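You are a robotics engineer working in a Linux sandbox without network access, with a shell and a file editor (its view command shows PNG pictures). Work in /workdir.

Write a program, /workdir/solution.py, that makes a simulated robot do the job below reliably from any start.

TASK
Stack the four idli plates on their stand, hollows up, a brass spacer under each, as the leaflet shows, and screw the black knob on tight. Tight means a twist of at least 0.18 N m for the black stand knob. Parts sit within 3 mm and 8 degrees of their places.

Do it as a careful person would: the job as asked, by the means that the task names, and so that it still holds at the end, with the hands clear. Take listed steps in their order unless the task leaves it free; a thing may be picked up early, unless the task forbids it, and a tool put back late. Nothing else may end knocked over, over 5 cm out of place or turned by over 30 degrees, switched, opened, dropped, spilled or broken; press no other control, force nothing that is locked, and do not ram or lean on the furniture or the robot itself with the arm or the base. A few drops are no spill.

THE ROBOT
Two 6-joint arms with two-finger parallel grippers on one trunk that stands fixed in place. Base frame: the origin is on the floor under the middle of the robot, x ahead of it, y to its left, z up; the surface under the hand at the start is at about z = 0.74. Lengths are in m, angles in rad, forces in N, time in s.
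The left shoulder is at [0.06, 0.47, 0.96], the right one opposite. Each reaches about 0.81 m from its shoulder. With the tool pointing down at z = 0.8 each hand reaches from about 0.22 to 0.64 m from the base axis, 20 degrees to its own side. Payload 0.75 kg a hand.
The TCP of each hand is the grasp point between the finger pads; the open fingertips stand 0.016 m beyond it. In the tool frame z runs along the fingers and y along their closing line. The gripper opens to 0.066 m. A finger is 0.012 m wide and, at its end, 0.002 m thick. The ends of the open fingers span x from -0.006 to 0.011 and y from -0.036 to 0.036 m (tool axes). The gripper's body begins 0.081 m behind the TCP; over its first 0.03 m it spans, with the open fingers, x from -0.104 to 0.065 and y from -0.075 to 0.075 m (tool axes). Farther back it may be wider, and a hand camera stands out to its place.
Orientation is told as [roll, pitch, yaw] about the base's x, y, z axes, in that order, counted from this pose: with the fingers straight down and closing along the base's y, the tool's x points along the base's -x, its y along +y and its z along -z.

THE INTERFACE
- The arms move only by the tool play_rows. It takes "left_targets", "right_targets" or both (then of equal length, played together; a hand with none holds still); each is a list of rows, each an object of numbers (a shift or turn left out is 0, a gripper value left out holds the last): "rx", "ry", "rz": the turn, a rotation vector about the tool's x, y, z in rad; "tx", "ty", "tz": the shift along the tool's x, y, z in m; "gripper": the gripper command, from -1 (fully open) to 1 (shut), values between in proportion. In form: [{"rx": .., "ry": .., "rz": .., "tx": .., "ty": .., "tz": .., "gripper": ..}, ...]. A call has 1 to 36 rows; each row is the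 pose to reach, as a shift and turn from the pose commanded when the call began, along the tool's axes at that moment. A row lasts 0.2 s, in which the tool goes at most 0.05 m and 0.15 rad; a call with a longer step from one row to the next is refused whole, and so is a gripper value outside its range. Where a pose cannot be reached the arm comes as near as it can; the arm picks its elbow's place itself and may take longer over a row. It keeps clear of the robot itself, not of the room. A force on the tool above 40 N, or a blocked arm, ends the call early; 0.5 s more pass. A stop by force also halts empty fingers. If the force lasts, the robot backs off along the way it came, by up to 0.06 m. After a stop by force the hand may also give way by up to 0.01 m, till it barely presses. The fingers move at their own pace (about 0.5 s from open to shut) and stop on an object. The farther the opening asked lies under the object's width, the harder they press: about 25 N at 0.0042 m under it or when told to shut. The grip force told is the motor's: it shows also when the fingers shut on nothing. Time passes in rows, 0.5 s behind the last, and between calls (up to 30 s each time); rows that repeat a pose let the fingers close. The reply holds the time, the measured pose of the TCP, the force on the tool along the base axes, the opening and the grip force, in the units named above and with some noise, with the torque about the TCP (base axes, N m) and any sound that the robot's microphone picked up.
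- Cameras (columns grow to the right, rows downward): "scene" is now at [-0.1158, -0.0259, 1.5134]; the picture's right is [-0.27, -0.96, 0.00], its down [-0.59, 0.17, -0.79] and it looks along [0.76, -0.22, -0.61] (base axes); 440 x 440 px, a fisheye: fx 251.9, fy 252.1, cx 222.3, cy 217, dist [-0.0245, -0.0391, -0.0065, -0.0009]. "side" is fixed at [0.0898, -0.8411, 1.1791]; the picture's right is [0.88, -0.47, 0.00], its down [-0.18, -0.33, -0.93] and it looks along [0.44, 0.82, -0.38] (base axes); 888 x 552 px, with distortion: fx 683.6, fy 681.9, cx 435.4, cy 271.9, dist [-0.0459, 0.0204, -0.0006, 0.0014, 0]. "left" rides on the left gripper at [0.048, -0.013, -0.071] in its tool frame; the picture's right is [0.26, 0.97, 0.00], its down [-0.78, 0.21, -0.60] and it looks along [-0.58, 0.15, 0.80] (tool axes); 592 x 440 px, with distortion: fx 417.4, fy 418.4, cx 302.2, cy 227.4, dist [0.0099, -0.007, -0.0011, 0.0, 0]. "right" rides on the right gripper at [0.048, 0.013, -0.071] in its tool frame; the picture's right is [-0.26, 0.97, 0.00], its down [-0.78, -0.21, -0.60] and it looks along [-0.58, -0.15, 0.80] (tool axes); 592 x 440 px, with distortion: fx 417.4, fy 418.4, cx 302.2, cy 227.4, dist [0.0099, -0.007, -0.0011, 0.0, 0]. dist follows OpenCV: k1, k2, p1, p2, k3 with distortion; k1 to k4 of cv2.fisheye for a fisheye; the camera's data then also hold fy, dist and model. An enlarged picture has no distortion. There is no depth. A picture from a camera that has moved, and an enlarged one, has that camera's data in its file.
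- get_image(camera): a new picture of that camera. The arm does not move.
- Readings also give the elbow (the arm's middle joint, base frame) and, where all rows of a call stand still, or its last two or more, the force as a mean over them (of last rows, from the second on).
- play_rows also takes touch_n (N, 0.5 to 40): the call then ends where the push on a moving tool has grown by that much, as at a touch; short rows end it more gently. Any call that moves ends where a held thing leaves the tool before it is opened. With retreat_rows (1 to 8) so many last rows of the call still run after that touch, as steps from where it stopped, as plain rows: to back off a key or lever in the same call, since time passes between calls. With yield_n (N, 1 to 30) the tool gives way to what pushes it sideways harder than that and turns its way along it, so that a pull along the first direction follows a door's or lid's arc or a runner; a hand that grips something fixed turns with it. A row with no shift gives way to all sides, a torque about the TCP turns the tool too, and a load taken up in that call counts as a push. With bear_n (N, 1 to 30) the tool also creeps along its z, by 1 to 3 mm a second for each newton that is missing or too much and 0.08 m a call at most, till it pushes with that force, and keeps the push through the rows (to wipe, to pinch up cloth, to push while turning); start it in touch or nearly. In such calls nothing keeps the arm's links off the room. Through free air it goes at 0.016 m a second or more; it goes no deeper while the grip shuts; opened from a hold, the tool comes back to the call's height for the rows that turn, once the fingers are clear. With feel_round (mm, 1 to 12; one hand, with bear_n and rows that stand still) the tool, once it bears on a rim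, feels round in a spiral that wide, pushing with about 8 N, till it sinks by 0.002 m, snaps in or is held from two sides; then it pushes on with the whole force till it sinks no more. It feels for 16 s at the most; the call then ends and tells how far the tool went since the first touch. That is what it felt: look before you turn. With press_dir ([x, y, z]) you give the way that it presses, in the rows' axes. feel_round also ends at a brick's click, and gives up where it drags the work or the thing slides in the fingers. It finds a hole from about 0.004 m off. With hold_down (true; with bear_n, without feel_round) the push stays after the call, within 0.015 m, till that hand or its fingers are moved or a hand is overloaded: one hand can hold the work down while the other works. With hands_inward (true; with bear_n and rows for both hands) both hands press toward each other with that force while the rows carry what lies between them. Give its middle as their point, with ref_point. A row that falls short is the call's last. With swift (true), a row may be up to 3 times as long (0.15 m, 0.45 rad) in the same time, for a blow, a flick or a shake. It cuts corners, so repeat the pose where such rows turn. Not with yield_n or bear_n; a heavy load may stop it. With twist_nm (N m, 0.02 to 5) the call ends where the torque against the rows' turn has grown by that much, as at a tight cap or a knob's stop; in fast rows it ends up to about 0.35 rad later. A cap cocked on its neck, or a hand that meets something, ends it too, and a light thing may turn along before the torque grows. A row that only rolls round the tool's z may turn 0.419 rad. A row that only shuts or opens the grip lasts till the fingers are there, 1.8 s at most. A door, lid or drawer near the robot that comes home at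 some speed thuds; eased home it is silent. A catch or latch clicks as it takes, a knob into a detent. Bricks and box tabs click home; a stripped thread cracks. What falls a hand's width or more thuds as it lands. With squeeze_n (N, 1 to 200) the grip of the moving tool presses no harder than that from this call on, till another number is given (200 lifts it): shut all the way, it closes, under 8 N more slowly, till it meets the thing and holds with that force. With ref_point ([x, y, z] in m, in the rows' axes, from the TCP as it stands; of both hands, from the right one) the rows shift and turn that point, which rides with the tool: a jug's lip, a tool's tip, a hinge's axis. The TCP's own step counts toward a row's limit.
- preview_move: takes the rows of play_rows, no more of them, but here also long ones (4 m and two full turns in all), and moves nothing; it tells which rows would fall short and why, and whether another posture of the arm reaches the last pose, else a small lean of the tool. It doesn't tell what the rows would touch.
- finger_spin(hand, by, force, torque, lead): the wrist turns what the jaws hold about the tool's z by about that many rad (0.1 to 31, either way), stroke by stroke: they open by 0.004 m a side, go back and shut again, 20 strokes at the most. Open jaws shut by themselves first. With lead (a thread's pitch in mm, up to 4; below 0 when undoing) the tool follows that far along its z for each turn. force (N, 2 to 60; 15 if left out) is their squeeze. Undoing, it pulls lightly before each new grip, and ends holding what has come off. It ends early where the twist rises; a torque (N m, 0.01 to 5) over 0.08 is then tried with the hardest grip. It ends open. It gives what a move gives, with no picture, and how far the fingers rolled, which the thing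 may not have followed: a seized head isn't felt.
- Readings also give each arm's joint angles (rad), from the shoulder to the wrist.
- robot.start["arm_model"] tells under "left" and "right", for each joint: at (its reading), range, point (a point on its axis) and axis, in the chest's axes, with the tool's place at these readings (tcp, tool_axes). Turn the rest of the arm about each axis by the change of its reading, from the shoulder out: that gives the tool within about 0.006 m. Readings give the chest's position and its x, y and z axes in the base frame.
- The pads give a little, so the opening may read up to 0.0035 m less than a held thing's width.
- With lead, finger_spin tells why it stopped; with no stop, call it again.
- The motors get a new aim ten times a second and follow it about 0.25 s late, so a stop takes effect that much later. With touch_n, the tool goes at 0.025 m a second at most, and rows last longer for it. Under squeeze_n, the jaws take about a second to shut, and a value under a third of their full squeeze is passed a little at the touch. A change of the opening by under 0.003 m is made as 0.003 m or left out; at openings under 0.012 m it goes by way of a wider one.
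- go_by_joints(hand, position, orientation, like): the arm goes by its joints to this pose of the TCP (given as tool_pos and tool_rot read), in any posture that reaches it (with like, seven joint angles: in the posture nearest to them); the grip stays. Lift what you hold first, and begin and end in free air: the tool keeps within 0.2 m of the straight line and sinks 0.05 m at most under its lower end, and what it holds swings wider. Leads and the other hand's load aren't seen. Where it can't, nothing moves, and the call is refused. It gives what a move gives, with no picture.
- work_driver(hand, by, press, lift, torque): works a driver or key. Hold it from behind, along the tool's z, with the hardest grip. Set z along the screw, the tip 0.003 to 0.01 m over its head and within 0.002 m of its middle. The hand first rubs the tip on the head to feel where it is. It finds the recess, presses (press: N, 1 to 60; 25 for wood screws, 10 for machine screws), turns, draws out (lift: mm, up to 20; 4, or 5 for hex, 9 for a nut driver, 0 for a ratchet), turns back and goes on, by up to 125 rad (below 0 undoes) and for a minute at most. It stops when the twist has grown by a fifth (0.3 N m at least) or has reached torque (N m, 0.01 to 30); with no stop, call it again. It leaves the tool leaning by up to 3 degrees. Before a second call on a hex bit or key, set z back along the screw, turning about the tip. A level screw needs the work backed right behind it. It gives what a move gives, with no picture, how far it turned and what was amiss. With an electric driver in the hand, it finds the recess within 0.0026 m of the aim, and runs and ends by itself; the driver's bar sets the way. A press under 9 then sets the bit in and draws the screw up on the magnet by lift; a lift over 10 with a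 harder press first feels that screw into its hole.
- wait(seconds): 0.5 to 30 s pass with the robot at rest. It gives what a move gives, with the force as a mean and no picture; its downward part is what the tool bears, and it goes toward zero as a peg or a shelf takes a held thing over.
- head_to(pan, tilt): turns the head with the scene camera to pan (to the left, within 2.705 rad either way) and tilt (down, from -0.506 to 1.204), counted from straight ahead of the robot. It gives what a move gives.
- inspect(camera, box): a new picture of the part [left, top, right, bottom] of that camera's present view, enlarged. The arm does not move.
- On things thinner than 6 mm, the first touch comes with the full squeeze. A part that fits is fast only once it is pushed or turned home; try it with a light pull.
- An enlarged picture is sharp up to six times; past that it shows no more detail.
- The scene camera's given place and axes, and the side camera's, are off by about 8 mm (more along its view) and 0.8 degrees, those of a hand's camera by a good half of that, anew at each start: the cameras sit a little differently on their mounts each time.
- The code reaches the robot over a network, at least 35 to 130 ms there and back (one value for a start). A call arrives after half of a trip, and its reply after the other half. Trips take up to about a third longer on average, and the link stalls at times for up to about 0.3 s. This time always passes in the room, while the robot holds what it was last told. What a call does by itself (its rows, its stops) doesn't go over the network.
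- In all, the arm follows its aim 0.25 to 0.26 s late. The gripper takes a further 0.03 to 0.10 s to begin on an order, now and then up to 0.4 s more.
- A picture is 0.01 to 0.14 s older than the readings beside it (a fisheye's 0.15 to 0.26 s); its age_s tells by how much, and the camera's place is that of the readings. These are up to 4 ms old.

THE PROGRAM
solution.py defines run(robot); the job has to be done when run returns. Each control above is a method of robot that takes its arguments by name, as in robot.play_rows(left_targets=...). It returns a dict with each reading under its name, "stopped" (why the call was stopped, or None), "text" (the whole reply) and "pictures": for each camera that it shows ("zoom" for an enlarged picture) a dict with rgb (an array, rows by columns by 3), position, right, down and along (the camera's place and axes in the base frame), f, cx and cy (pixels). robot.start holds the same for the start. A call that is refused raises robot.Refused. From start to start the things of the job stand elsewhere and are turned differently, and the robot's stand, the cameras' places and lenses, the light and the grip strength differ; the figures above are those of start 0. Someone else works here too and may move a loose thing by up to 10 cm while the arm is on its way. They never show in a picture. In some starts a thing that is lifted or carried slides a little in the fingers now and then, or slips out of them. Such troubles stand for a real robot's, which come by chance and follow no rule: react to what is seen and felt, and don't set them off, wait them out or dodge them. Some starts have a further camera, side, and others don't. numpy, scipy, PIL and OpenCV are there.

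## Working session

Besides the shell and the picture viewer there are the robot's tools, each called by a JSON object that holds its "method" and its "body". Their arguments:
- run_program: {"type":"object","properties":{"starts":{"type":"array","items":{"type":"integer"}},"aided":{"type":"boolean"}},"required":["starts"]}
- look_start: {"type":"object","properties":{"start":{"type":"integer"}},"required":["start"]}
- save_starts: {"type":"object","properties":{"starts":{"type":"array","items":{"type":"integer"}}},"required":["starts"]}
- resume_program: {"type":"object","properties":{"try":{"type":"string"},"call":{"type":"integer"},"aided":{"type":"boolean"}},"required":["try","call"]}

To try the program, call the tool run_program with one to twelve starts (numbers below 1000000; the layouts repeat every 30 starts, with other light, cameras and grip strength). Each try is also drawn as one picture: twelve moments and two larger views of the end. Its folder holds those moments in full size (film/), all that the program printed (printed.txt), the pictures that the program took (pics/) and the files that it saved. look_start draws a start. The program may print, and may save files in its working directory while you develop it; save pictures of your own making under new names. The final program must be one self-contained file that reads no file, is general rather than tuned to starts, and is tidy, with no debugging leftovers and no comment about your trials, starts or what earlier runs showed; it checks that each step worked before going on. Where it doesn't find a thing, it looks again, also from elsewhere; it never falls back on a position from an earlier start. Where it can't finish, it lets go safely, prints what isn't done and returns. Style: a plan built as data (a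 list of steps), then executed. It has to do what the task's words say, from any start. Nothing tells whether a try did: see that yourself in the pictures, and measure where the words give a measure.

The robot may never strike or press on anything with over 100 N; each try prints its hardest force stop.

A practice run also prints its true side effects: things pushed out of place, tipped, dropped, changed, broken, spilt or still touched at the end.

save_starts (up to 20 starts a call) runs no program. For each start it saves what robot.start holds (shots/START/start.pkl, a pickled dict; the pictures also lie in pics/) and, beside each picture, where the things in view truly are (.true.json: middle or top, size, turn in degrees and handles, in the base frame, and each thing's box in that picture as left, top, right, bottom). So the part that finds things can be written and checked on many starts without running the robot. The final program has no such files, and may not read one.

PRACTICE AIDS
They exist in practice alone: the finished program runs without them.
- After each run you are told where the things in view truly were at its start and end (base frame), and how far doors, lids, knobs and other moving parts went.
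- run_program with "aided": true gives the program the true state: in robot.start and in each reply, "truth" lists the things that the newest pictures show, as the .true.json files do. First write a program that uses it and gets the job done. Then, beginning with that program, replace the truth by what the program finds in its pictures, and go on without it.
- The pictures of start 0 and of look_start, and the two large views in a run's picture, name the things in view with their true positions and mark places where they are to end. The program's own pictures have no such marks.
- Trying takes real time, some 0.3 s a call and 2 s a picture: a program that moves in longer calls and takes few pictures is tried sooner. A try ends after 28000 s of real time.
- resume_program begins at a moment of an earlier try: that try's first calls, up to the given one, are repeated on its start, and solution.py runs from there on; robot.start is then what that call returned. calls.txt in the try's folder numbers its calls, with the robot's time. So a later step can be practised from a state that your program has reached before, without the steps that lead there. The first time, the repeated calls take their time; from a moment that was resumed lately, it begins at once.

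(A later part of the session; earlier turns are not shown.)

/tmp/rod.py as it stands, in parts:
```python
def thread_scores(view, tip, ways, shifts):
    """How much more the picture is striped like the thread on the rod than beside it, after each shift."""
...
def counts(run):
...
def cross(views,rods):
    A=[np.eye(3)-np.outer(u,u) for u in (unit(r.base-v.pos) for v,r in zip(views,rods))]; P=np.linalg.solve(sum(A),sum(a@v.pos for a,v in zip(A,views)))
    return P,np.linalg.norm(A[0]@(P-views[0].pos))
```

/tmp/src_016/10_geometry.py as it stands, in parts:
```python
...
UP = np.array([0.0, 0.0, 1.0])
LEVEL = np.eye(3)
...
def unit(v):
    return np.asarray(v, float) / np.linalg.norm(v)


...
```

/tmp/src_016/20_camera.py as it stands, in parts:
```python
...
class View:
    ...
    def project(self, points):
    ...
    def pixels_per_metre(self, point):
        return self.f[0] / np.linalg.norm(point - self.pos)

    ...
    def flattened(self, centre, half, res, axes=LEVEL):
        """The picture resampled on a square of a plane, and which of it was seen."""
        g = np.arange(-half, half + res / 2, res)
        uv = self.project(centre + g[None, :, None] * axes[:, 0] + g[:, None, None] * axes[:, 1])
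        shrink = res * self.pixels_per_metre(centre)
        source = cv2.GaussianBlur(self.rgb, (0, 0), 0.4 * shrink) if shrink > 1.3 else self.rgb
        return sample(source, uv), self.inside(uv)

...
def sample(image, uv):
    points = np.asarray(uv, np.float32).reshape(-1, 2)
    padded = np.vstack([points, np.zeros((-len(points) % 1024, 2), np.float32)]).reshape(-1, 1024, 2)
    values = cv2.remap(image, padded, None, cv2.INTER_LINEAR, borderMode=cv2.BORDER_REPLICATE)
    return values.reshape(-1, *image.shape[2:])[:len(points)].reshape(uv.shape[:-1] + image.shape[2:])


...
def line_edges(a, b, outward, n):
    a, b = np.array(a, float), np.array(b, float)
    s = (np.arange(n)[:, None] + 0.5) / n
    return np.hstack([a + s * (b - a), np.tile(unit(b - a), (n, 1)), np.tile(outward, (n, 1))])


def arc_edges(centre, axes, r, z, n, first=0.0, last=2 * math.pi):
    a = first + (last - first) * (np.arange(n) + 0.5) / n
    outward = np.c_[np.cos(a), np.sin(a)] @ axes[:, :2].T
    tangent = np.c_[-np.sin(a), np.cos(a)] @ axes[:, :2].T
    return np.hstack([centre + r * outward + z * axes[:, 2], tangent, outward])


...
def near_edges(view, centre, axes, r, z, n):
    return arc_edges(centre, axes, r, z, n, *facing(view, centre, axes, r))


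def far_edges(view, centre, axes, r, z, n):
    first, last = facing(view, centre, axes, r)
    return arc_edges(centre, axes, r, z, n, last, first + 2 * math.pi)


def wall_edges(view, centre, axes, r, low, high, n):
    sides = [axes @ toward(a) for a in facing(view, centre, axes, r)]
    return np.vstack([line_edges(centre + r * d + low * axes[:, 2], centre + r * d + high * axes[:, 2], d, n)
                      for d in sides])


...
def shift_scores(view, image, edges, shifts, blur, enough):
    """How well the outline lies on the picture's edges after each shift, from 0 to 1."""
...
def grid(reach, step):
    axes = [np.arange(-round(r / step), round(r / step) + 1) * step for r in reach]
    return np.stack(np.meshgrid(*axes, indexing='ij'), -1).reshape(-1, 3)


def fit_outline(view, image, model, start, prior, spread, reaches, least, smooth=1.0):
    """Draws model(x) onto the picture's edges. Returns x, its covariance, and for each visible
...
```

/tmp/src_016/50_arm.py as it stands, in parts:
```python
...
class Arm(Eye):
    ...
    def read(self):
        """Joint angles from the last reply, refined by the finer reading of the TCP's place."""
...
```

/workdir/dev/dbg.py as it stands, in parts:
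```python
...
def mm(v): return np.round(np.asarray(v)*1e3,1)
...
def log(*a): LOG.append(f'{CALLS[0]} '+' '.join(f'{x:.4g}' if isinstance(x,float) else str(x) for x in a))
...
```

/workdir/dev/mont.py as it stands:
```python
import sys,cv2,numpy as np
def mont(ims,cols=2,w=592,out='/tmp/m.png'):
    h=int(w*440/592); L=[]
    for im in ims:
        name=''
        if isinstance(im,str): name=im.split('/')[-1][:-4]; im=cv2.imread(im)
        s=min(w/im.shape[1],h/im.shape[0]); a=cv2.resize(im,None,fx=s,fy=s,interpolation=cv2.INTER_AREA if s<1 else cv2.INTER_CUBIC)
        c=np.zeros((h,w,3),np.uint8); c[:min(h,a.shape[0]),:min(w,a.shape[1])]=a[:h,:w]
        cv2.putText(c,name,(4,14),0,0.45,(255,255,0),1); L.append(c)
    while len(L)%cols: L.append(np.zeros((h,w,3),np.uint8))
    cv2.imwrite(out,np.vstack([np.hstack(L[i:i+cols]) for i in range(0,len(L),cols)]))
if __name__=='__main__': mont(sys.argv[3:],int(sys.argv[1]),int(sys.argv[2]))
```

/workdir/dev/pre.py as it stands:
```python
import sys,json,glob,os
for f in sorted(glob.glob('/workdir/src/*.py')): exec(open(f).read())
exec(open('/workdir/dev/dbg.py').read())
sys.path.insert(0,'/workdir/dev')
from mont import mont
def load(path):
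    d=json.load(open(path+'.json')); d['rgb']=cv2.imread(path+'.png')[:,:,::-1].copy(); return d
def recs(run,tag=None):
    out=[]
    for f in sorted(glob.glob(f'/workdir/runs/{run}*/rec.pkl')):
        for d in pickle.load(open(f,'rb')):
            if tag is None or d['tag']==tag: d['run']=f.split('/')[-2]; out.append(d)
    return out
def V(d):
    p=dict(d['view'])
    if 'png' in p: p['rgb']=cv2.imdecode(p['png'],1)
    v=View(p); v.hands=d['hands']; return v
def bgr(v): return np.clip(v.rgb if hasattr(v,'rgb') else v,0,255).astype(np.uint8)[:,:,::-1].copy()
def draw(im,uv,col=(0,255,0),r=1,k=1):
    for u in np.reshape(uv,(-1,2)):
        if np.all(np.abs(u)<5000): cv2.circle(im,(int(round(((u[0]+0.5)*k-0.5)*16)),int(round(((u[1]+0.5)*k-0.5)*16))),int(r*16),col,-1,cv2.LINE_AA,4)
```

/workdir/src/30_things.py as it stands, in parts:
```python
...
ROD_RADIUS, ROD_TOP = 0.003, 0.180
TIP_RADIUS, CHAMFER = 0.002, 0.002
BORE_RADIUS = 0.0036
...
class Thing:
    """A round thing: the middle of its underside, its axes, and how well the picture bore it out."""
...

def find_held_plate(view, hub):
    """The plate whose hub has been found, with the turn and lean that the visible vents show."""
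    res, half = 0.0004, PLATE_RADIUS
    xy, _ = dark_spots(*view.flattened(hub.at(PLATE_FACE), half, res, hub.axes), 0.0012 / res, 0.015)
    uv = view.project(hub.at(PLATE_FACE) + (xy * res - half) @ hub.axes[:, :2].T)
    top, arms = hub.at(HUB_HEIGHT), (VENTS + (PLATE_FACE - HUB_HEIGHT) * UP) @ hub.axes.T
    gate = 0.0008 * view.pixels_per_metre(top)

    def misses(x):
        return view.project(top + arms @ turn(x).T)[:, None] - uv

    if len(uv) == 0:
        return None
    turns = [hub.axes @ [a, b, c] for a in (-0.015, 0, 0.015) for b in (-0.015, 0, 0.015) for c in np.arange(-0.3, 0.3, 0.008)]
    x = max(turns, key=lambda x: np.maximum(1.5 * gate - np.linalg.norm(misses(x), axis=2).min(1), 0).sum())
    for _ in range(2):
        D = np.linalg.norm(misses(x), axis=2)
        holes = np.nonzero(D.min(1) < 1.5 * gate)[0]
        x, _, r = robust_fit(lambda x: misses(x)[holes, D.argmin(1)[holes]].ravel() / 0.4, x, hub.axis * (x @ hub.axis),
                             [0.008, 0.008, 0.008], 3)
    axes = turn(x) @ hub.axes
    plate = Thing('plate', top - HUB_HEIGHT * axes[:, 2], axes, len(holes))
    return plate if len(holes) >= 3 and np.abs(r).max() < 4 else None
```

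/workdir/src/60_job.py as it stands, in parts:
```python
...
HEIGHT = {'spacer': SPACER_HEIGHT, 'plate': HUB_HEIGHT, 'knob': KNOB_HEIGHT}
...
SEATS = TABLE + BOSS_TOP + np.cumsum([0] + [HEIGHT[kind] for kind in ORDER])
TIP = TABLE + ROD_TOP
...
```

```bash
cd /workdir && cat >> /tmp/rod.py <<'E'

def tip_edges(view, tip):
    side = unit(np.cross(UP, tip - view.pos))
    return np.vstack([far_edges(view, tip, LEVEL, TIP_RADIUS, 0, 20)]
       + [line_edges(tip + s * TIP_RADIUS * side, tip + s * ROD_RADIUS * side - CHAMFER * UP, s * side, 4) for s in (1, -1)])
def find_rod(view, tip, bare, reach):
    def edges(tip):
        return wall_edges(view, tip, LEVEL, ROD_RADIUS, -bare, -CHAMFER, 24)
    step = 0.0002
    blur = max(1.0, step * view.pixels_per_metre(tip))
    ways = np.array([unit(np.cross(UP, tip - view.pos)), UP])
    shifts = grid([reach, reach, 0], step)[:, :2]
    a = shift_scores(view, view.tones, np.vstack([edges(tip),tip_edges(view,tip)]), shifts @ ways, blur, ENOUGH); b= thread_scores(view, tip, ways, shifts)
    scores=a+b; best=shifts[scores.argmax()]
    x, _, _ = fit_outline(view, view.tones, lambda x: edges(tip + np.r_[x,best[1]] @ ways), best[:1], [0], [reach], (1.5 * blur,), 0.015, blur)
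    t=Thing('rod', tip + np.r_[x,best[1]] @ ways, quality=scores.max()); k=scores.argmax(); t.a,t.b=a[k],b[k]
    t.second=scores[np.abs(shifts-shifts[k])[:,0]>0.0006].max(); t.e=edges(t.base); t.moved=x[0]-shifts[k][0]
    return t
def planes(views,rods):
    N=np.array([unit(np.cross(UP,r.base-v.pos))[:2] for v,r in zip(views,rods)])
    return np.r_[np.linalg.solve(N,[n@r.base[:2] for n,r in zip(N,rods)]),TIP]
Z=np.arange(-0.008,0.0081,0.0002)
def heights(view,tip):
    ways = np.array([unit(np.cross(UP, tip - view.pos)), UP]); sh=np.c_[0*Z,Z]
    blur = max(1.0, 0.0002 * view.pixels_per_metre(tip))
    return (shift_scores(view, view.tones, tip_edges(view,tip), sh@ways, blur, ENOUGH), thread_scores(view, tip, ways, sh),
            shift_scores(view, view.tones, near_edges(view,tip,LEVEL,ROD_RADIUS,-0.0125,20), sh@ways, blur, 0.2))
E
cat > /tmp/a.py <<'E'
exec(open('/workdir/dev/pre.py').read()); exec(open('/tmp/rod.py').read())
EN=0.01; ENOUGH=0.04
R=recs('016')+recs('017'); ims=[]
for i,d in enumerate(R):
    if d['tag']=='find_tip' and d['loc']['aside']>0:
        c=[c for k,c in counts(d['run']) if k<d['call']][-1]
        views=[V(R[i-1]),V(d)]; g=d['loc'].get('guess',d['loc'].get('tip')); bare=min(0.025,TIP-SEATS[c]-0.002)
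        rods=[find_rod(v,g,bare,0.012) for v in views]; P=planes(views,rods)
        H=np.array([heights(v,P) for v in views]); T=H.sum(0)
        print(d['run'][1:3],d['run'][-1],d['call'],c,d['side'][0],' '.join(f'{r.quality:.2f}({r.quality-r.second:.2f},{r.moved*1e3:.1f})' for r in rods),mm(P-g)[:2],mm([Z[t.argmax()] for t in T]),mm(Z[(T[0]+T[1]).argmax()]),mm(Z[T.sum(0).argmax()]))
        if c==8:
            im=bgr(views[1]); Q=P+Z[(T[0]+T[1]).argmax()]*UP; draw(im,views[1].project(np.vstack([wall_edges(views[1], Q, LEVEL, ROD_RADIUS, -bare, -CHAMFER, 8),tip_edges(views[1],Q)[::2]])[:,:3]),r=0.7); ims.append(im[110:330,150:446])
mont(ims[:16],4,400)
E
python3 /tmp/a.py
```

```text
16 1 58 0 l 1.03(0.30,0.0) 1.40(0.61,-0.1) [-2.9  6.2] [3.2 7.8 4. ] 3.2 3.2
16 1 77 0 r 1.43(0.47,-0.0) 0.95(0.21,-0.0) [-1.5 -2.7] [1.4 7.4 1.8] 1.4 1.4
16 1 113 1 r 1.44(0.39,-0.1) 0.92(0.13,-0.1) [ 0.1 -1.1] [1.6 7.4 2. ] 1.6 1.8
16 1 165 2 r 1.45(0.42,-0.1) 0.93(0.34,0.0) [ 0.1 -0.3] [ 1.4 -2.4  1.8] 1.4 1.6
16 1 195 2 r 1.46(0.52,-0.1) 0.90(0.11,-0.1) [-0.1  0.1] [1.2 7.8 1.8] 1.4 1.6
16 1 238 2 r 1.40(0.50,-0.0) 0.99(0.19,-0.0) [-0.6 -0. ] [1.4 6.6 2. ] 1.4 1.8
16 1 278 3 r 1.47(0.53,-0.1) 0.92(0.14,-0.1) [-0.4 -0.2] [ 1.6 -2.   2. ] 1.6 1.8
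16 1 327 4 l 1.34(0.37,0.0) 1.50(0.39,0.1) [0.1 1.2] [4.  1.2 4.6] 4.0 4.2
16 1 369 5 l 1.40(0.21,0.2) 1.48(0.56,0.0) [0.3 1. ] [3.8 1.  4.4] 3.8 4.0
16 1 403 5 l 1.42(0.27,0.1) 1.47(0.59,0.1) [0.1 0.9] [3.8 1.  4.2] 3.6 4.0
16 1 456 6 l 1.07(0.26,0.0) 1.08(0.30,-0.1) [-0.2  0.2] [ 4.  -0.2  4.4] 4.0 4.4
16 1 492 7 l 1.03(0.23,-0.0) 1.09(0.33,-0.0) [ 1.2 -0. ] [ 2.6 -2.4  3.2] 2.6 2.6
16 1 552 8 r 1.12(0.19,-0.1) 1.03(0.03,0.0) [ 0.4 -1.2] [ 1.4 -2.8  2.2] 1.4 1.4
16 2 58 0 l 1.14(0.41,-0.0) 1.47(0.49,0.1) [-0.4 -1.9] [-1.8 -4.6 -1.4] -1.8 -1.4
16 2 78 0 r 1.51(0.51,-0.1) 1.17(0.36,-0.1) [-0.5 -0.3] [1.4 2.4 2. ] 1.4 1.6
16 2 130 1 r 1.53(0.58,-0.0) 1.32(0.40,0.1) [-0.7 -0.5] [1.  0.8 1.4] 1.0 1.2
16 2 180 1 r 1.49(0.52,-0.1) 1.15(0.41,0.1) [-0.9 -0.4] [1.2 0.6 1.8] 1.2 1.6
16 2 233 2 r 1.50(0.56,-0.0) 1.24(0.41,0.1) [-0.7 -0.6] [ 1.2 -1.2  1.8] 1.2 1.6
16 2 269 3 r 1.50(0.56,0.0) 1.22(0.49,0.0) [-0.4 -0.2] [1.2 1.8 1.8] 1.2 1.6
16 2 319 4 l 1.32(0.37,0.1) 1.46(0.51,0.1) [-0.7 -0.1] [-2.  -0.8 -1.6] -2.0 -1.8
16 2 365 5 l 1.29(0.45,0.0) 1.46(0.44,0.1) [-0.4  0.1] [-2.  -4.8 -1.8] -2.0 -1.8
16 2 405 6 l 1.11(0.29,0.1) 1.08(0.25,-0.0) [-0.5  0.2] [-2.2 -5.8 -1.8] -2.2 -2.0
16 2 451 7 l 0.93(0.27,0.0) 1.09(0.30,-0.0) [-0.8  0.3] [-2.4 -7.2 -2.2] -2.2 -2.2
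16 2 493 8 r 1.10(0.23,0.0) 1.00(0.09,0.0) [-0.6  0.9] [ 1.4 -2.8  2.4] 1.4 1.2
16 6 58 0 l 1.21(0.35,0.0) 1.31(0.51,0.0) [-0.5 -1. ] [-0.6 -0.4  0.2] -0.6 -0.6
16 6 81 0 r 1.51(0.54,0.1) 1.44(0.36,0.1) [-2.5 -3.5] [ 1.4 -0.6  2.2] 1.4 1.4
16 6 127 1 r 1.47(0.58,0.1) 1.44(0.40,-0.1) [-2.3 -3. ] [ 1.6 -1.4  2.2] 1.6 1.8
16 6 179 1 r 1.52(0.54,0.0) 1.43(0.40,-0.0) [-2.9 -3.9] [ 0.8 -0.6  2. ] 0.8 1.0
16 6 228 1 r 1.53(0.57,0.1) 1.45(0.39,-0.0) [-2.8 -3.5] [ 1.4 -1.   2. ] 1.4 1.8
16 6 303 1 r 1.52(0.56,0.1) 1.43(0.42,-0.1) [-2.6 -2.9] [ 1.  -1.6  1.4] 1.0 1.2
16 6 354 1 r 1.52(0.56,0.1) 1.44(0.38,0.0) [-2.5 -3.8] [ 1.2 -1.2  1.6] 1.2 1.4
17 3 58 0 l 1.01(0.27,0.1) 0.83(0.24,-0.0) [-3.7  2.2] [1.6 6.2 2.4] 1.6 2.4
17 3 76 0 r 1.45(0.39,-0.2) 1.39(0.54,-0.0) [-1.6 -0.2] [ 0.4 -2.   1.4] 0.4 0.6
17 3 110 1 r 1.45(0.52,-0.0) 1.39(0.47,-0.1) [-1.9 -0.4] [ 0.8 -1.8  1.6] 0.8 0.8
17 3 148 2 r 1.44(0.45,-0.1) 1.34(0.48,0.0) [-1.  -0.2] [-0.4 -1.4  0.2] -0.4 -0.0
17 3 188 3 r 1.45(0.43,-0.1) 1.31(0.40,-0.1) [-1.1  0. ] [ 0.2 -1.8  0.6] 0.2 0.8
17 3 238 4 l 1.35(0.09,0.2) 1.37(0.26,0.2) [-1.   0.7] [ 1.6 -1.2  2.2] 1.6 1.6
17 3 270 5 l 1.39(0.32,0.1) 1.37(0.34,0.1) [-1.1  0.9] [ 2.2 -0.   2.6] 2.2 2.4
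17 3 311 6 l 0.99(0.11,0.2) 1.18(0.35,-0.0) [-1.   0.2] [ 1.8 -1.6  2.4] 1.8 1.8
17 3 346 7 l 0.98(0.22,0.1) 1.19(0.40,0.0) [-1.7  0.4] [ 1.8 -2.2  2.4] 1.4 2.4
17 3 384 8 r 1.10(0.39,0.1) 1.05(0.09,-0.0) [-1.6  0.4] [ 0.8 -3.2  1. ] -2.8 0.8
17 3 400 8 r 1.11(0.42,-0.1) 1.03(0.11,-0.0) [-1.8  0.8] [ 1.  -3.2  1. ] -3.0 1.0
17 3 416 8 r 1.12(0.40,-0.1) 1.03(0.09,-0.0) [-1.3  0.8] [ 0.2 -3.6  0.2] -3.2 0.2
17 3 568 8 r 1.15(0.42,-0.0) 1.05(0.11,-0.1) [-2.3 -0.2] [ 1.2 -2.8  1.4] -2.4 1.0
17 4 58 0 r 1.18(0.42,0.1) 1.02(0.38,0.0) [-2.1 -1.5] [1.8 2.4 4.6] 1.8 1.8
17 4 73 0 r 1.43(0.55,0.0) 1.13(0.26,-0.0) [-3.7 -4.7] [4.4 2.2 3.2] 4.2 4.2
17 4 97 0 r 1.48(0.60,-0.1) 1.06(0.28,-0.0) [-4.1 -4.4] [4.2 2.  5. ] 4.2 4.2
17 4 121 0 r 1.44(0.45,-0.1) 1.05(0.29,0.1) [-3.6 -4.7] [4.  4.4 4.8] 4.0 3.8
17 4 145 0 r 1.43(0.55,-0.1) 1.03(0.26,0.0) [-3.4 -3.6] [5.  2.8 4.6] 5.0 4.6
17 4 169 0 r 1.43(0.42,0.1) 1.06(0.24,0.1) [-3.1 -3.2] [4.8 3.2 5.6] 4.6 4.4
17 5 58 0 r 1.41(0.38,0.1) 1.39(0.45,0.0) [ 0.4 -0. ] [ 0.2 -1.8  0.6] 0.2 0.4
17 5 76 0 r 1.29(0.43,-0.0) 1.39(0.44,0.1) [-0.   0.4] [ 0.4 -2.4  0.6] -0.0 0.4
17 5 113 1 r 1.26(0.37,0.0) 1.42(0.46,-0.0) [-0.1  0.2] [ 0.2 -2.  -0. ] 0.2 0.2
17 5 153 2 r 1.25(0.35,0.0) 1.40(0.45,0.0) [-0.4 -0.1] [ 0.6 -2.2  0.8] 0.2 0.6
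17 5 192 3 r 1.25(0.38,0.0) 1.38(0.46,0.1) [ 0.3 -0.1] [-0.  -1.   0.4] -0.0 0.2
17 5 242 4 l 1.48(0.56,0.1) 1.32(0.49,0.1) [-1.3 -0.9] [-1.4 -3.8 -1. ] -1.6 -1.2
17 5 284 5 l 1.51(0.44,-0.0) 1.29(0.39,0.0) [-1.4 -0.5] [-1.2 -3.2 -0.8] -1.2 -1.2
17 5 315 5 l 1.47(0.44,0.0) 1.31(0.44,0.2) [-1.1 -0.9] [-1.6 -4.4 -1.4] -1.6 -1.4
17 5 386 6 l 1.12(0.37,0.1) 1.20(0.25,0.2) [-1.   0.1] [-1.6 -4.8 -1. ] -1.6 -1.6
17 5 433 7 l 1.13(0.42,0.1) 1.25(0.43,-0.0) [-1.4  0.9] [-1.4 -5.  -1.2] -1.4 -1.2
17 5 468 8 r 1.06(0.18,0.0) 0.99(0.05,-0.0) [-0.3  0.6] [ 0.4 -3.6  1.2] 0.4 0.2
17 5 484 8 r 1.11(0.26,0.1) 1.00(0.05,0.0) [-0.2  1.1] [ 0.4 -3.6  0.8] 0.4 0.8
17 5 500 8 r 1.08(0.22,0.2) 1.03(0.07,-0.0) [0. 1.] [-0.  -3.6  0.8] -0.0 -0.0
17 5 516 8 r 1.11(0.28,0.2) 1.02(0.03,0.1) [-0.5  0.8] [ 0.4 -3.4  0.2] 0.4 0.2
17 5 532 8 r 1.10(0.22,0.1) 0.99(0.03,0.1) [-0.5  1. ] [ 0.6 -3.   0.6] 0.6 0.6
17 6 58 0 l 1.19(0.44,0.0) 1.29(0.20,0.1) [-2.   0.2] [ 0.4 -1.   1. ] 0.4 0.8
17 6 76 0 r 1.52(0.48,0.1) 1.49(0.42,0.0) [-2.3 -3.8] [ 1.  -1.6  1.8] 1.0 1.2
17 6 111 1 r 1.50(0.55,0.1) 1.47(0.49,0.0) [-1.9 -3.4] [ 1.  -1.6  1.8] 1.0 1.2
17 6 155 2 r 1.49(0.57,0.0) 1.44(0.45,-0.0) [ 0.7 -0.5] [ 1.2 -1.4  1.6] 1.2 1.4
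17 6 201 3 r 1.49(0.48,0.1) 1.45(0.48,-0.1) [0.6 0.2] [ 1.  -1.6  1.6] 1.0 1.2
17 6 250 4 l 1.45(0.58,0.1) 1.28(0.25,0.2) [-1.2 -0.7] [-0.  -3.2  0.6] -0.0 -0.0
17 6 292 5 l 1.51(0.58,0.1) 1.30(0.38,0.1) [-1.2 -0.4] [-0.6 -2.4  1.4] -0.6 -0.2
17 6 330 6 l 1.20(0.38,0.1) 1.12(0.38,0.1) [-0.8  0.6] [ 0.2 -3.4  0.8] 0.2 0.2
17 6 372 7 l 1.13(0.38,0.1) 1.08(0.12,0.2) [-0.7  0.8] [ 0.2 -3.   0.8] 0.2 0.8
17 6 431 8 r 1.29(0.28,-0.1) 0.98(0.02,-0.0) [-0.1  0.3] [ 1.  -2.4  1.8] 1.0 1.0
17 7 58 0 r 1.31(0.39,-0.2) 1.37(0.51,-0.0) [0.4 2.6] [-2.  -4.4 -1.8] -2.0 -1.8
17 7 73 0 r 1.44(0.61,0.0) 1.28(0.43,0.1) [0.1 2.7] [-2.2 -5.2 -2. ] -2.2 -2.2
17 7 115 1 r 1.43(0.59,-0.0) 1.26(0.30,-0.1) [0.1 3.1] [-2.4 -5.2 -2.2] -2.4 -2.2
17 7 159 2 r 1.43(0.51,0.1) 1.30(0.41,0.0) [-0.5  1.6] [-2.4 -5.2 -2.2] -2.4 -2.2
17 7 195 2 r 1.43(0.44,0.1) 1.30(0.44,0.1) [-0.7  1.8] [-2.6 -5.8 -2.6] -2.6 -2.6
17 7 246 3 r 1.44(0.42,0.1) 1.32(0.47,0.1) [0.2 2.1] [-2.4 -5.4 -2.4] -2.4 -2.4
17 7 289 4 l 1.32(0.32,-0.1) 1.50(0.46,0.0) [-0.6 -1.3] [-0.8 -3.8 -0.6] -0.8 -0.8
17 7 337 5 l 1.38(0.32,0.1) 1.51(0.52,0.1) [-0.4 -0.6] [-1.  -4.2 -0.8] -1.0 -1.0
17 7 383 6 l 1.17(0.30,-0.0) 1.17(0.29,-0.1) [-0.6  1. ] [-1.  -4.4 -0.8] -1.0 -0.8
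17 7 423 7 l 1.13(0.24,-0.0) 1.14(0.27,-0.1) [-0.5  0.7] [-1.2 -4.6 -0.6] -1.2 -1.4
17 7 473 8 r 1.17(0.41,0.0) 0.97(0.01,-0.0) [0.5 2.2] [-3.4 -6.6 -2.8] -3.4 -3.4
17 7 539 8 r 1.19(0.35,-0.0) 0.99(0.06,0.0) [-1.   1.2] [-2.  -6.  -1.2] -2.0 -2.0
17 7 555 8 r 1.17(0.37,0.0) 1.04(0.14,0.0) [-0.5  1.5] [-2.4 -6.2 -1.6] -2.4 -2.4
17 7 571 8 r 1.18(0.36,0.1) 1.02(0.11,0.0) [-0.4  2.1] [-2.4 -6.2 -1.8] -2.4 -2.6
17 7 587 8 r 1.21(0.32,-0.0) 1.04(0.10,0.1) [-0.6  1.3] [-2.6 -6.  -1.6] -2.4 -2.6
17 8 58 0 r 1.49(0.38,0.1) 1.12(0.23,0.1) [-0.8 -2.1] [1.2 1.  2. ] 1.2 1.8
17 8 82 0 r 1.46(0.37,0.0) 1.15(0.27,-0.0) [-2.5 -3.2] [ 1.8 -0.   2.4] 1.8 1.8
17 8 106 0 r 1.48(0.46,-0.0) 1.19(0.30,0.1) [-1.4 -2.4] [ 1.8 -0.   2.4] 1.8 1.8
17 8 130 0 r 1.44(0.37,-0.1) 1.22(0.31,0.0) [-0.8 -2.3] [0.8 0.4 1.6] 0.8 1.4
17 8 154 0 r 1.32(0.37,-0.1) 1.17(0.26,-0.0) [-2.2 -3. ] [ 1.4 -0.6  2. ] 1.4 2.0
```

View /tmp/m.png

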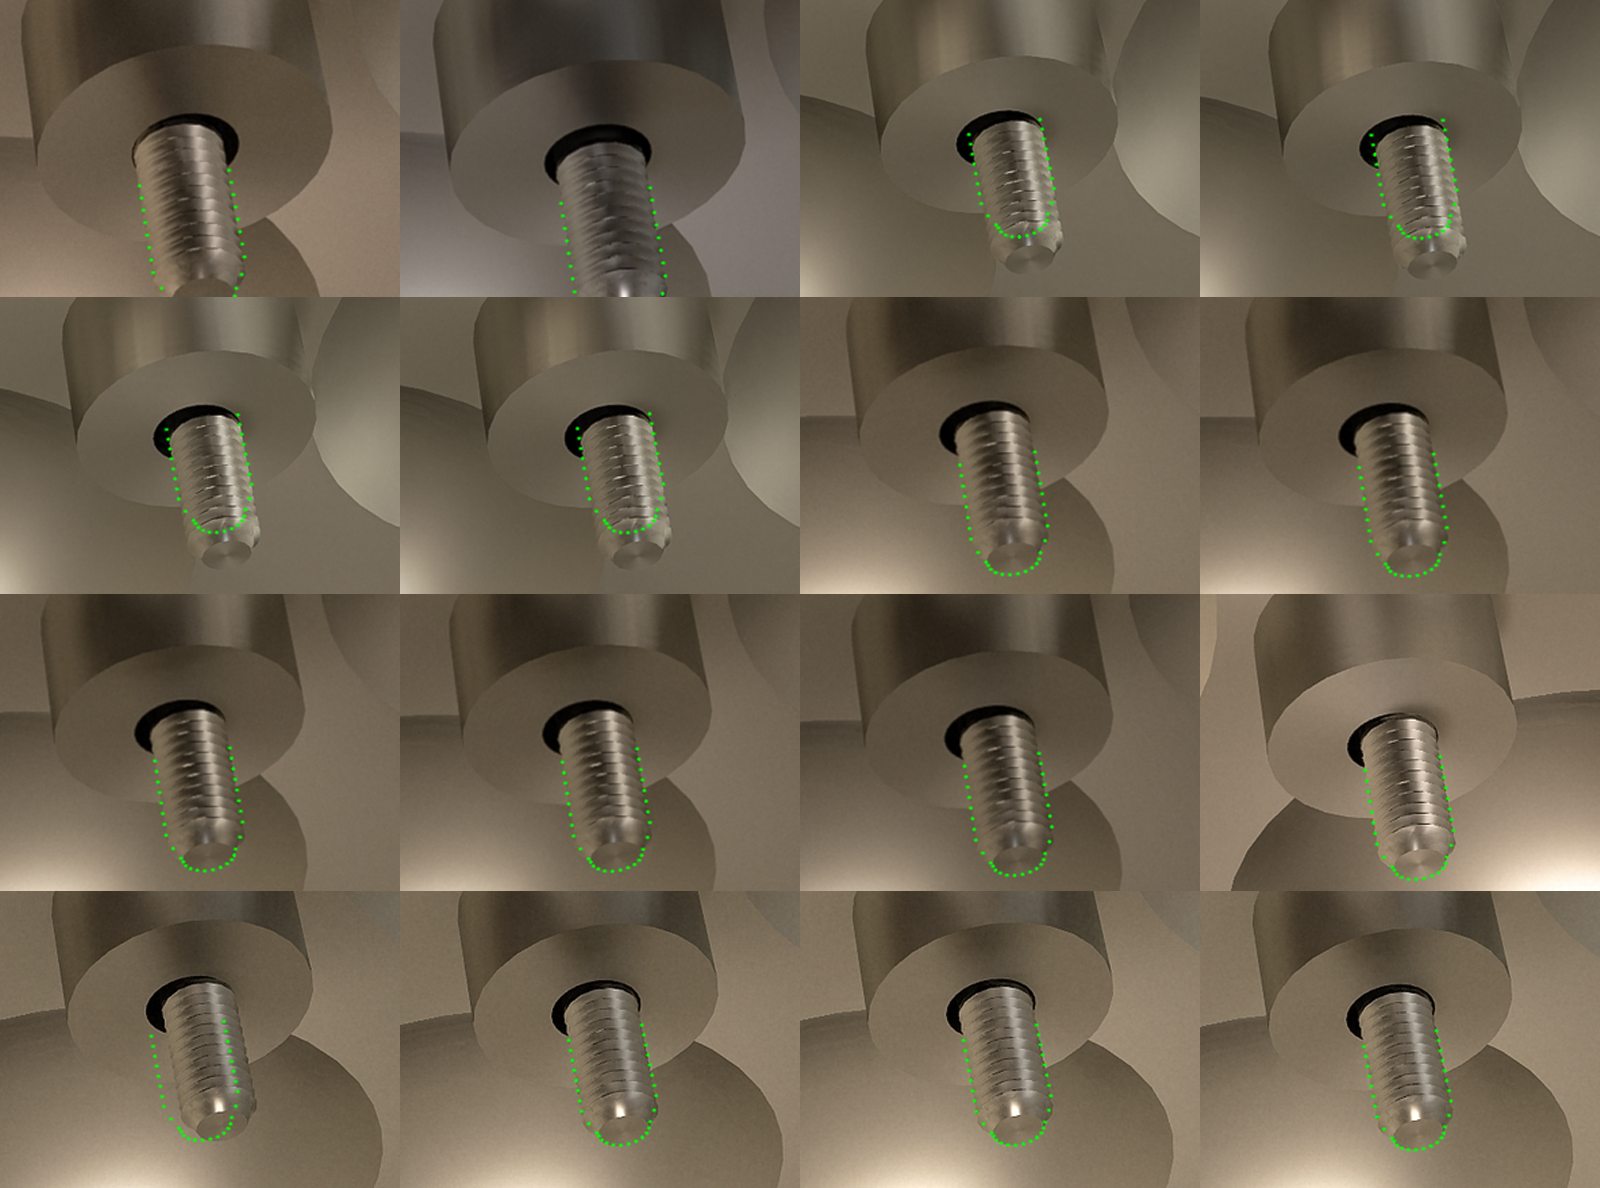

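```bash
cd /workdir && python3 - <<'E'
T='src/30_things.py'
s=open(T).read()
a=s.index('def find_rod'); b=s.index('def find_held_plate')
s=s[:a]+'''def thread_scores(view, tip, ways, shifts):
    """How much more the picture is striped like a thread on the rod than beside it, after each shift in a plane."""
    res, half = 0.0001, np.abs(shifts).max() + 0.016
    grey = np.log(view.flattened(tip, half, res, ways.T)[0].mean(2) + 40)
    wave = np.exp(2j * math.pi * res / PITCH * np.arange(len(grey)))[:, None] * (grey - cv2.GaussianBlur(grey, (0, 0), 5))
    stripes = np.float32(np.hypot(*(cv2.GaussianBlur(part, (0, 0), 2, sigmaY=10) for part in (wave.real, wave.imag))))
    stripes /= stripes + 0.01

    def mean_at(columns):
        points = [[x * ROD_RADIUS, z] for x in columns for z in np.linspace(-0.009, -0.004, 4)]
        return sample(stripes, (shifts[:, None] + points + half) / res).mean(1)

    return mean_at((-0.85, -0.6, -0.2, 0.2, 0.6, 0.85)) - mean_at((-1.4, -1.15, 1.15, 1.4))


def rod_scores(view, tip, bare, shifts, step):
    """How well the picture shows the rod, with a length of it bare, after each shift of its tip."""
    ways = np.array([unit(np.cross(UP, tip - view.pos)), UP])
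    edges = [wall_edges(view, tip, LEVEL, ROD_RADIUS, -bare, -CHAMFER, 20), far_edges(view, tip, LEVEL, TIP_RADIUS, 0, 20),
             near_edges(view, tip, LEVEL, TIP_RADIUS, 0, 8)]
    edges += [line_edges(tip + TIP_RADIUS * side, tip + ROD_RADIUS * side - CHAMFER * UP, side, 4) for side in (ways[0], -ways[0])]
    rays, ahead = tip + shifts - view.pos, np.cross(*ways)
    on_plane = (view.pos + rays * ((tip - view.pos) @ ahead / (rays @ ahead))[:, None] - tip) @ ways.T
    plane = grid([*np.abs(on_plane).max(0), 0], step)[:, :2]
    blur = max(1.0, 0.00018 * view.pixels_per_metre(tip))
    scores = shift_scores(view, view.tones, np.vstack(edges), plane @ ways, blur, 0.04) + thread_scores(view, tip, ways, plane)
    return sample(np.float32(scores).reshape(len(set(plane[:, 0])), -1).T, (on_plane - plane[0]) / step)


def find_rod(views, tip, bare, reach):
    """The rod's tip within reach (along x, y and z) of a guessed place, from one view or more."""
    for reach, step in ((reach, 0.00025), ([0.0012] * 3, 0.0001)):
        shifts = grid(reach, step)
        scores = np.array([rod_scores(view, tip, bare, shifts, step) for view in views])
        best = scores.sum(0).argmax()
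        tip = tip + shifts[best]
    return Thing('rod', tip, quality=scores[:, best].min())


'''+s[b:]
s=s.replace("TIP_RADIUS, CHAMFER = 0.002, 0.002","TIP_RADIUS, CHAMFER, PITCH = 0.002, 0.002, 0.001")
open(T,'w').write(s)
E
cat >> dev/pre.py <<'E'
def counts(run):
    out=[]
    for l in open(f'/workdir/runs/{run}/log.txt'):
        if '=====' in l:
            w=l.split(); c=None
            if w[2]=='put': c=2*(int(w[4])-1)+(w[3]=='plate')
            if w[2]=='set': c=8
            if w[2]=='bring': c=0
            if c is not None: out.append((int(w[0]),c))
    return out
def count_at(d): return ([0]+[c for k,c in counts(d['run']) if k<d['call']])[-1]
E
cat > /tmp/a.py <<'E'
exec(open('/workdir/dev/pre.py').read())
R=recs('016')+recs('017'); ims=[]; prev=None; out=''
for i,d in enumerate(R):
    if d['run']!=prev: print(out); out=d['run']+':'; prev=d['run']
    if d['tag']=='find_tip' and d['loc']['aside']>0:
        c=count_at(d); views=[V(R[i-1]),V(d)]; g=d['loc'].get('guess',d['loc'].get('tip')); bare=min(0.025,TIP-SEATS[c]-0.004)
        t=time.time(); r=find_rod(views,g,bare,[0.01,0.01,0.007]); t=time.time()-t; last=r.base
        n=find_rod(views,g+[0.02,0.01,0],bare,[0.01,0.01,0.007]) if i%3==0 else None
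        out+=f"\n {c}{d['side'][0]} {r.quality:.2f} {mm(r.base-g)}"+(f' neg {n.quality:.2f}' if n else '')
        if c==8:
            v=views[1]; im=bgr(v); draw(im,v.project(np.vstack([wall_edges(v, r.base, LEVEL, ROD_RADIUS, -bare, -CHAMFER, 8),arc_edges(r.base,LEVEL,TIP_RADIUS,0,12)])[:,:3]),r=0.7); u=v.project(r.base).astype(int); ims.append(im[u[1]-150:u[1]+40,u[0]-128:u[0]+128])
    if d['tag']=='put_on':
        r=find_rod([V(d)],last,0.009,[0.002,0.002,0.002]); 
        h=[e for e in R[:i] if e['tag']=='see_held' and e['zoom']][-1]; L=h['loc']
        n=find_rod([V(h)],L['base']+(HEIGHT[L['kind']]+0.012)*UP,0.009,[0.002]*3)
        out+=f' | through {r.quality:.2f} neg {n.quality:.2f}'
print(out,t)
mont(ims[:16],4,400)
E
python3 /tmp/a.py
```

```text
016_start1:
 0l 1.07 [-3.   6.4  3.3]
 0r 0.73 [-1.7 -2.7  1.5] | through 0.93 neg 0.42
 1r 0.83 [ 0.  -1.3  1.7] neg 0.06 | through 1.28 neg 0.60
 2r 0.72 [ 0.  -0.3  1.3] neg 0.11
 2r 0.71 [-0.2  0.   1.5]
 2r 1.00 [-0.6 -0.1  1.5] neg 0.06 | through 0.92 neg 0.36
 3r 0.70 [-0.5 -0.3  1.7] | through 1.39 neg 0.60
 4l 1.33 [0.  1.4 4.1] neg 0.00 | through 1.56 neg 0.31
 5l 1.34 [0.2 1.1 3.9]
 5l 1.35 [0.  1.1 3.8] | through 1.48 neg 0.73
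 6l 1.05 [-0.2  0.4 -0.7] neg 0.38 | through 1.52 neg 0.61
 7l 1.04 [ 1.1  0.  -3.1] neg 0.35 | through 1.21 neg 0.77
 8r 0.91 [ 0.5 -0.3 -4.8] neg 0.08
016_start2:
 0l 1.05 [-0.4 -1.9 -1.7]
 0r 1.16 [-0.6 -0.3  1.2] neg 0.04 | through 0.97 neg 0.54
 1r 1.18 [-0.7 -0.5  1. ]
 1r 1.10 [-1.  -0.5  1.2] | through 1.23 neg 0.62
 2r 1.15 [-0.7 -0.5  1.2] | through 1.07 neg 0.51
 3r 1.18 [-0.4 -0.2  1.3] | through 1.49 neg 0.71
 4l 1.25 [-0.7 -0.1 -2. ] | through 1.12 neg 0.48
 5l 1.23 [-0.5  0.1 -1.9] | through 1.10 neg 0.65
 6l 1.07 [-0.5  0.3 -7.8] | through 1.05 neg 0.48
 7l 0.98 [-0.8  0.3 -7.5] neg 0.25 | through 1.15 neg 0.72
 8r 0.91 [-0.6  0.8 -3.3]
016_start6:
 0l 1.06 [-0.5 -0.8 -0.5]
 0r 1.25 [-2.6 -3.5 -4.2] neg 0.04 | through 1.03 neg 0.59
 1r 1.24 [-2.5 -3.1 -3.8]
 1r 1.22 [-3.  -4.  -4.4]
 1r 1.32 [-2.7 -3.5  1.5] | through 1.36 neg 0.70
 1r 1.23 [-2.6 -2.9 -4.5]
 1r 1.26 [-2.5 -3.7 -4.4]
017_start3:
 0l 0.75 [-3.7  2.4  1.7]
 0r 1.23 [-1.6 -0.1  0.4] neg 0.06 | through 0.97 neg 0.35
 1r 1.06 [-2.  -0.5  0.4] | through 1.25 neg 0.63
 2r 1.08 [-1.1 -0.2 -0.3] neg 0.05 | through 1.11 neg 0.58
 3r 1.05 [-1.2  0.   0.1] | through 1.32 neg 0.66
 4l 1.21 [-1.   0.7  1.6] | through 1.56 neg 0.43
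 5l 1.25 [-1.   0.8  2. ] | through 1.40 neg 0.65
 6l 0.87 [-1.   0.3 -4.1] | through 1.15 neg 0.48
 7l 0.75 [-1.7  0.4 -4.3] | through 1.18 neg 0.70
 8r 0.88 [-1.5  0.5 -5.2]
 8r 0.89 [-1.7  0.8 -4.9] neg 0.06
 8r 0.87 [-1.5  0.8 -5.1]
 8r 0.93 [-2.3 -0.3 -4.1] neg 0.05
017_start4:
 0r 0.89 [-2.  -1.5  1.8]
 0r 0.99 [-4.  -4.7  0.2]
 0r 1.00 [-4.  -4.4 -0.1]
 0r 0.91 [-3.7 -4.7  4. ]
 0r 0.95 [-3.5 -3.6  0.9]
 0r 1.01 [-3.4 -3.3  3.4]
017_start5:
 0r 1.15 [0.4 0.  0.1]
 0r 1.12 [-0.1  0.4 -4.8] | through 1.04 neg 0.53
 1r 1.09 [-0.1  0.3 -2.7] | through 1.42 neg 0.58
 2r 1.11 [-0.5 -0.1 -5.1] | through 1.07 neg 0.34
 3r 1.08 [ 0.2 -0.1 -3.5] | through 1.38 neg 0.65
 4l 1.04 [-1.4 -0.9 -1.3] | through 1.31 neg 0.38
 5l 1.14 [-1.4 -0.5 -1.2] neg 0.07
 5l 1.03 [-1.2 -0.8 -1.7] | through 1.40 neg 0.68
 6l 1.01 [-1.   0.3 -7.6] neg 0.30 | through 1.00 neg 0.51
 7l 1.02 [-1.5  1.  -7.2] | through 1.23 neg 0.69
 8r 0.89 [-0.2  0.6 -5.4]
 8r 0.85 [-0.3  1.1 -4. ]
 8r 0.93 [ 0.   1.  -5.1] neg 0.09
 8r 0.93 [ 0.5  1.2 -5.8]
 8r 0.90 [ 0.5  1.3 -5.9]
017_start6:
 0l 1.16 [-2.   0.3  0.5]
 0r 1.28 [-2.4 -3.8  1. ] neg 0.05 | through 1.38 neg 0.43
 1r 1.25 [-2.  -3.4 -4.7] | through 1.09 neg 0.68
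 2r 1.32 [ 0.7 -0.5  1.2] neg 0.06 | through 1.20 neg 0.59
 3r 1.31 [0.5 0.1 1. ] | through 1.49 neg 0.69
 4l 1.16 [-1.2 -0.6  0. ] | through 1.27 neg 0.37
 5l 1.02 [-1.2 -0.3 -0.4] | through 1.21 neg 0.60
 6l 0.98 [-0.9  0.6 -5.4] | through 1.25 neg 0.43
 7l 0.94 [-0.7  1.  -5.4] | through 0.97 neg 0.62
 8r 0.89 [-0.1  0.4  1. ]
017_start7:
 0r 1.20 [ 0.5  2.8 -2.1]
 0r 1.15 [ 0.   2.8 -2.2] | through 1.21 neg 0.55
 1r 1.20 [ 0.   3.1 -2.3] | through 1.32 neg 0.30
 2r 1.20 [-0.5  1.6 -2.3]
 2r 1.19 [-0.7  1.9 -2.7] | through 1.23 neg 0.51
 3r 1.19 [ 0.1  2.1 -2.5] | through 1.15 neg 0.43
 4l 1.23 [-0.6 -1.3 -0.8] | through 1.30 neg 0.58
 5l 1.32 [-0.5 -0.6 -1.1] neg 0.06 | through 1.25 neg 0.66
 6l 1.13 [-0.6  1.  -6. ] | through 1.33 neg 0.66
 7l 1.11 [-0.5  0.8 -6.4] neg 0.35 | through 1.14 neg 0.43
 8r 0.87 [-0.9  1.9 -2.5] neg 0.07
 8r 0.83 [-1.   1.1 -7.7]
 8r 0.88 [ 0.4  1.8 -8.1]
 8r 0.89 [-0.4  2.1 -7.5] neg 0.03
 8r 0.86 [-0.8  1.3 -7.6]
017_start8:
 0r 1.00 [-1.  -2.2  1.4]
 0r 1.06 [-2.6 -3.2  1.8]
 0r 0.95 [-1.6 -2.4  1.7]
 0r 1.06 [-0.8 -2.3  1. ]
 0r 1.04 [-2.2 -3.   1.4] 0.45944929122924805
```

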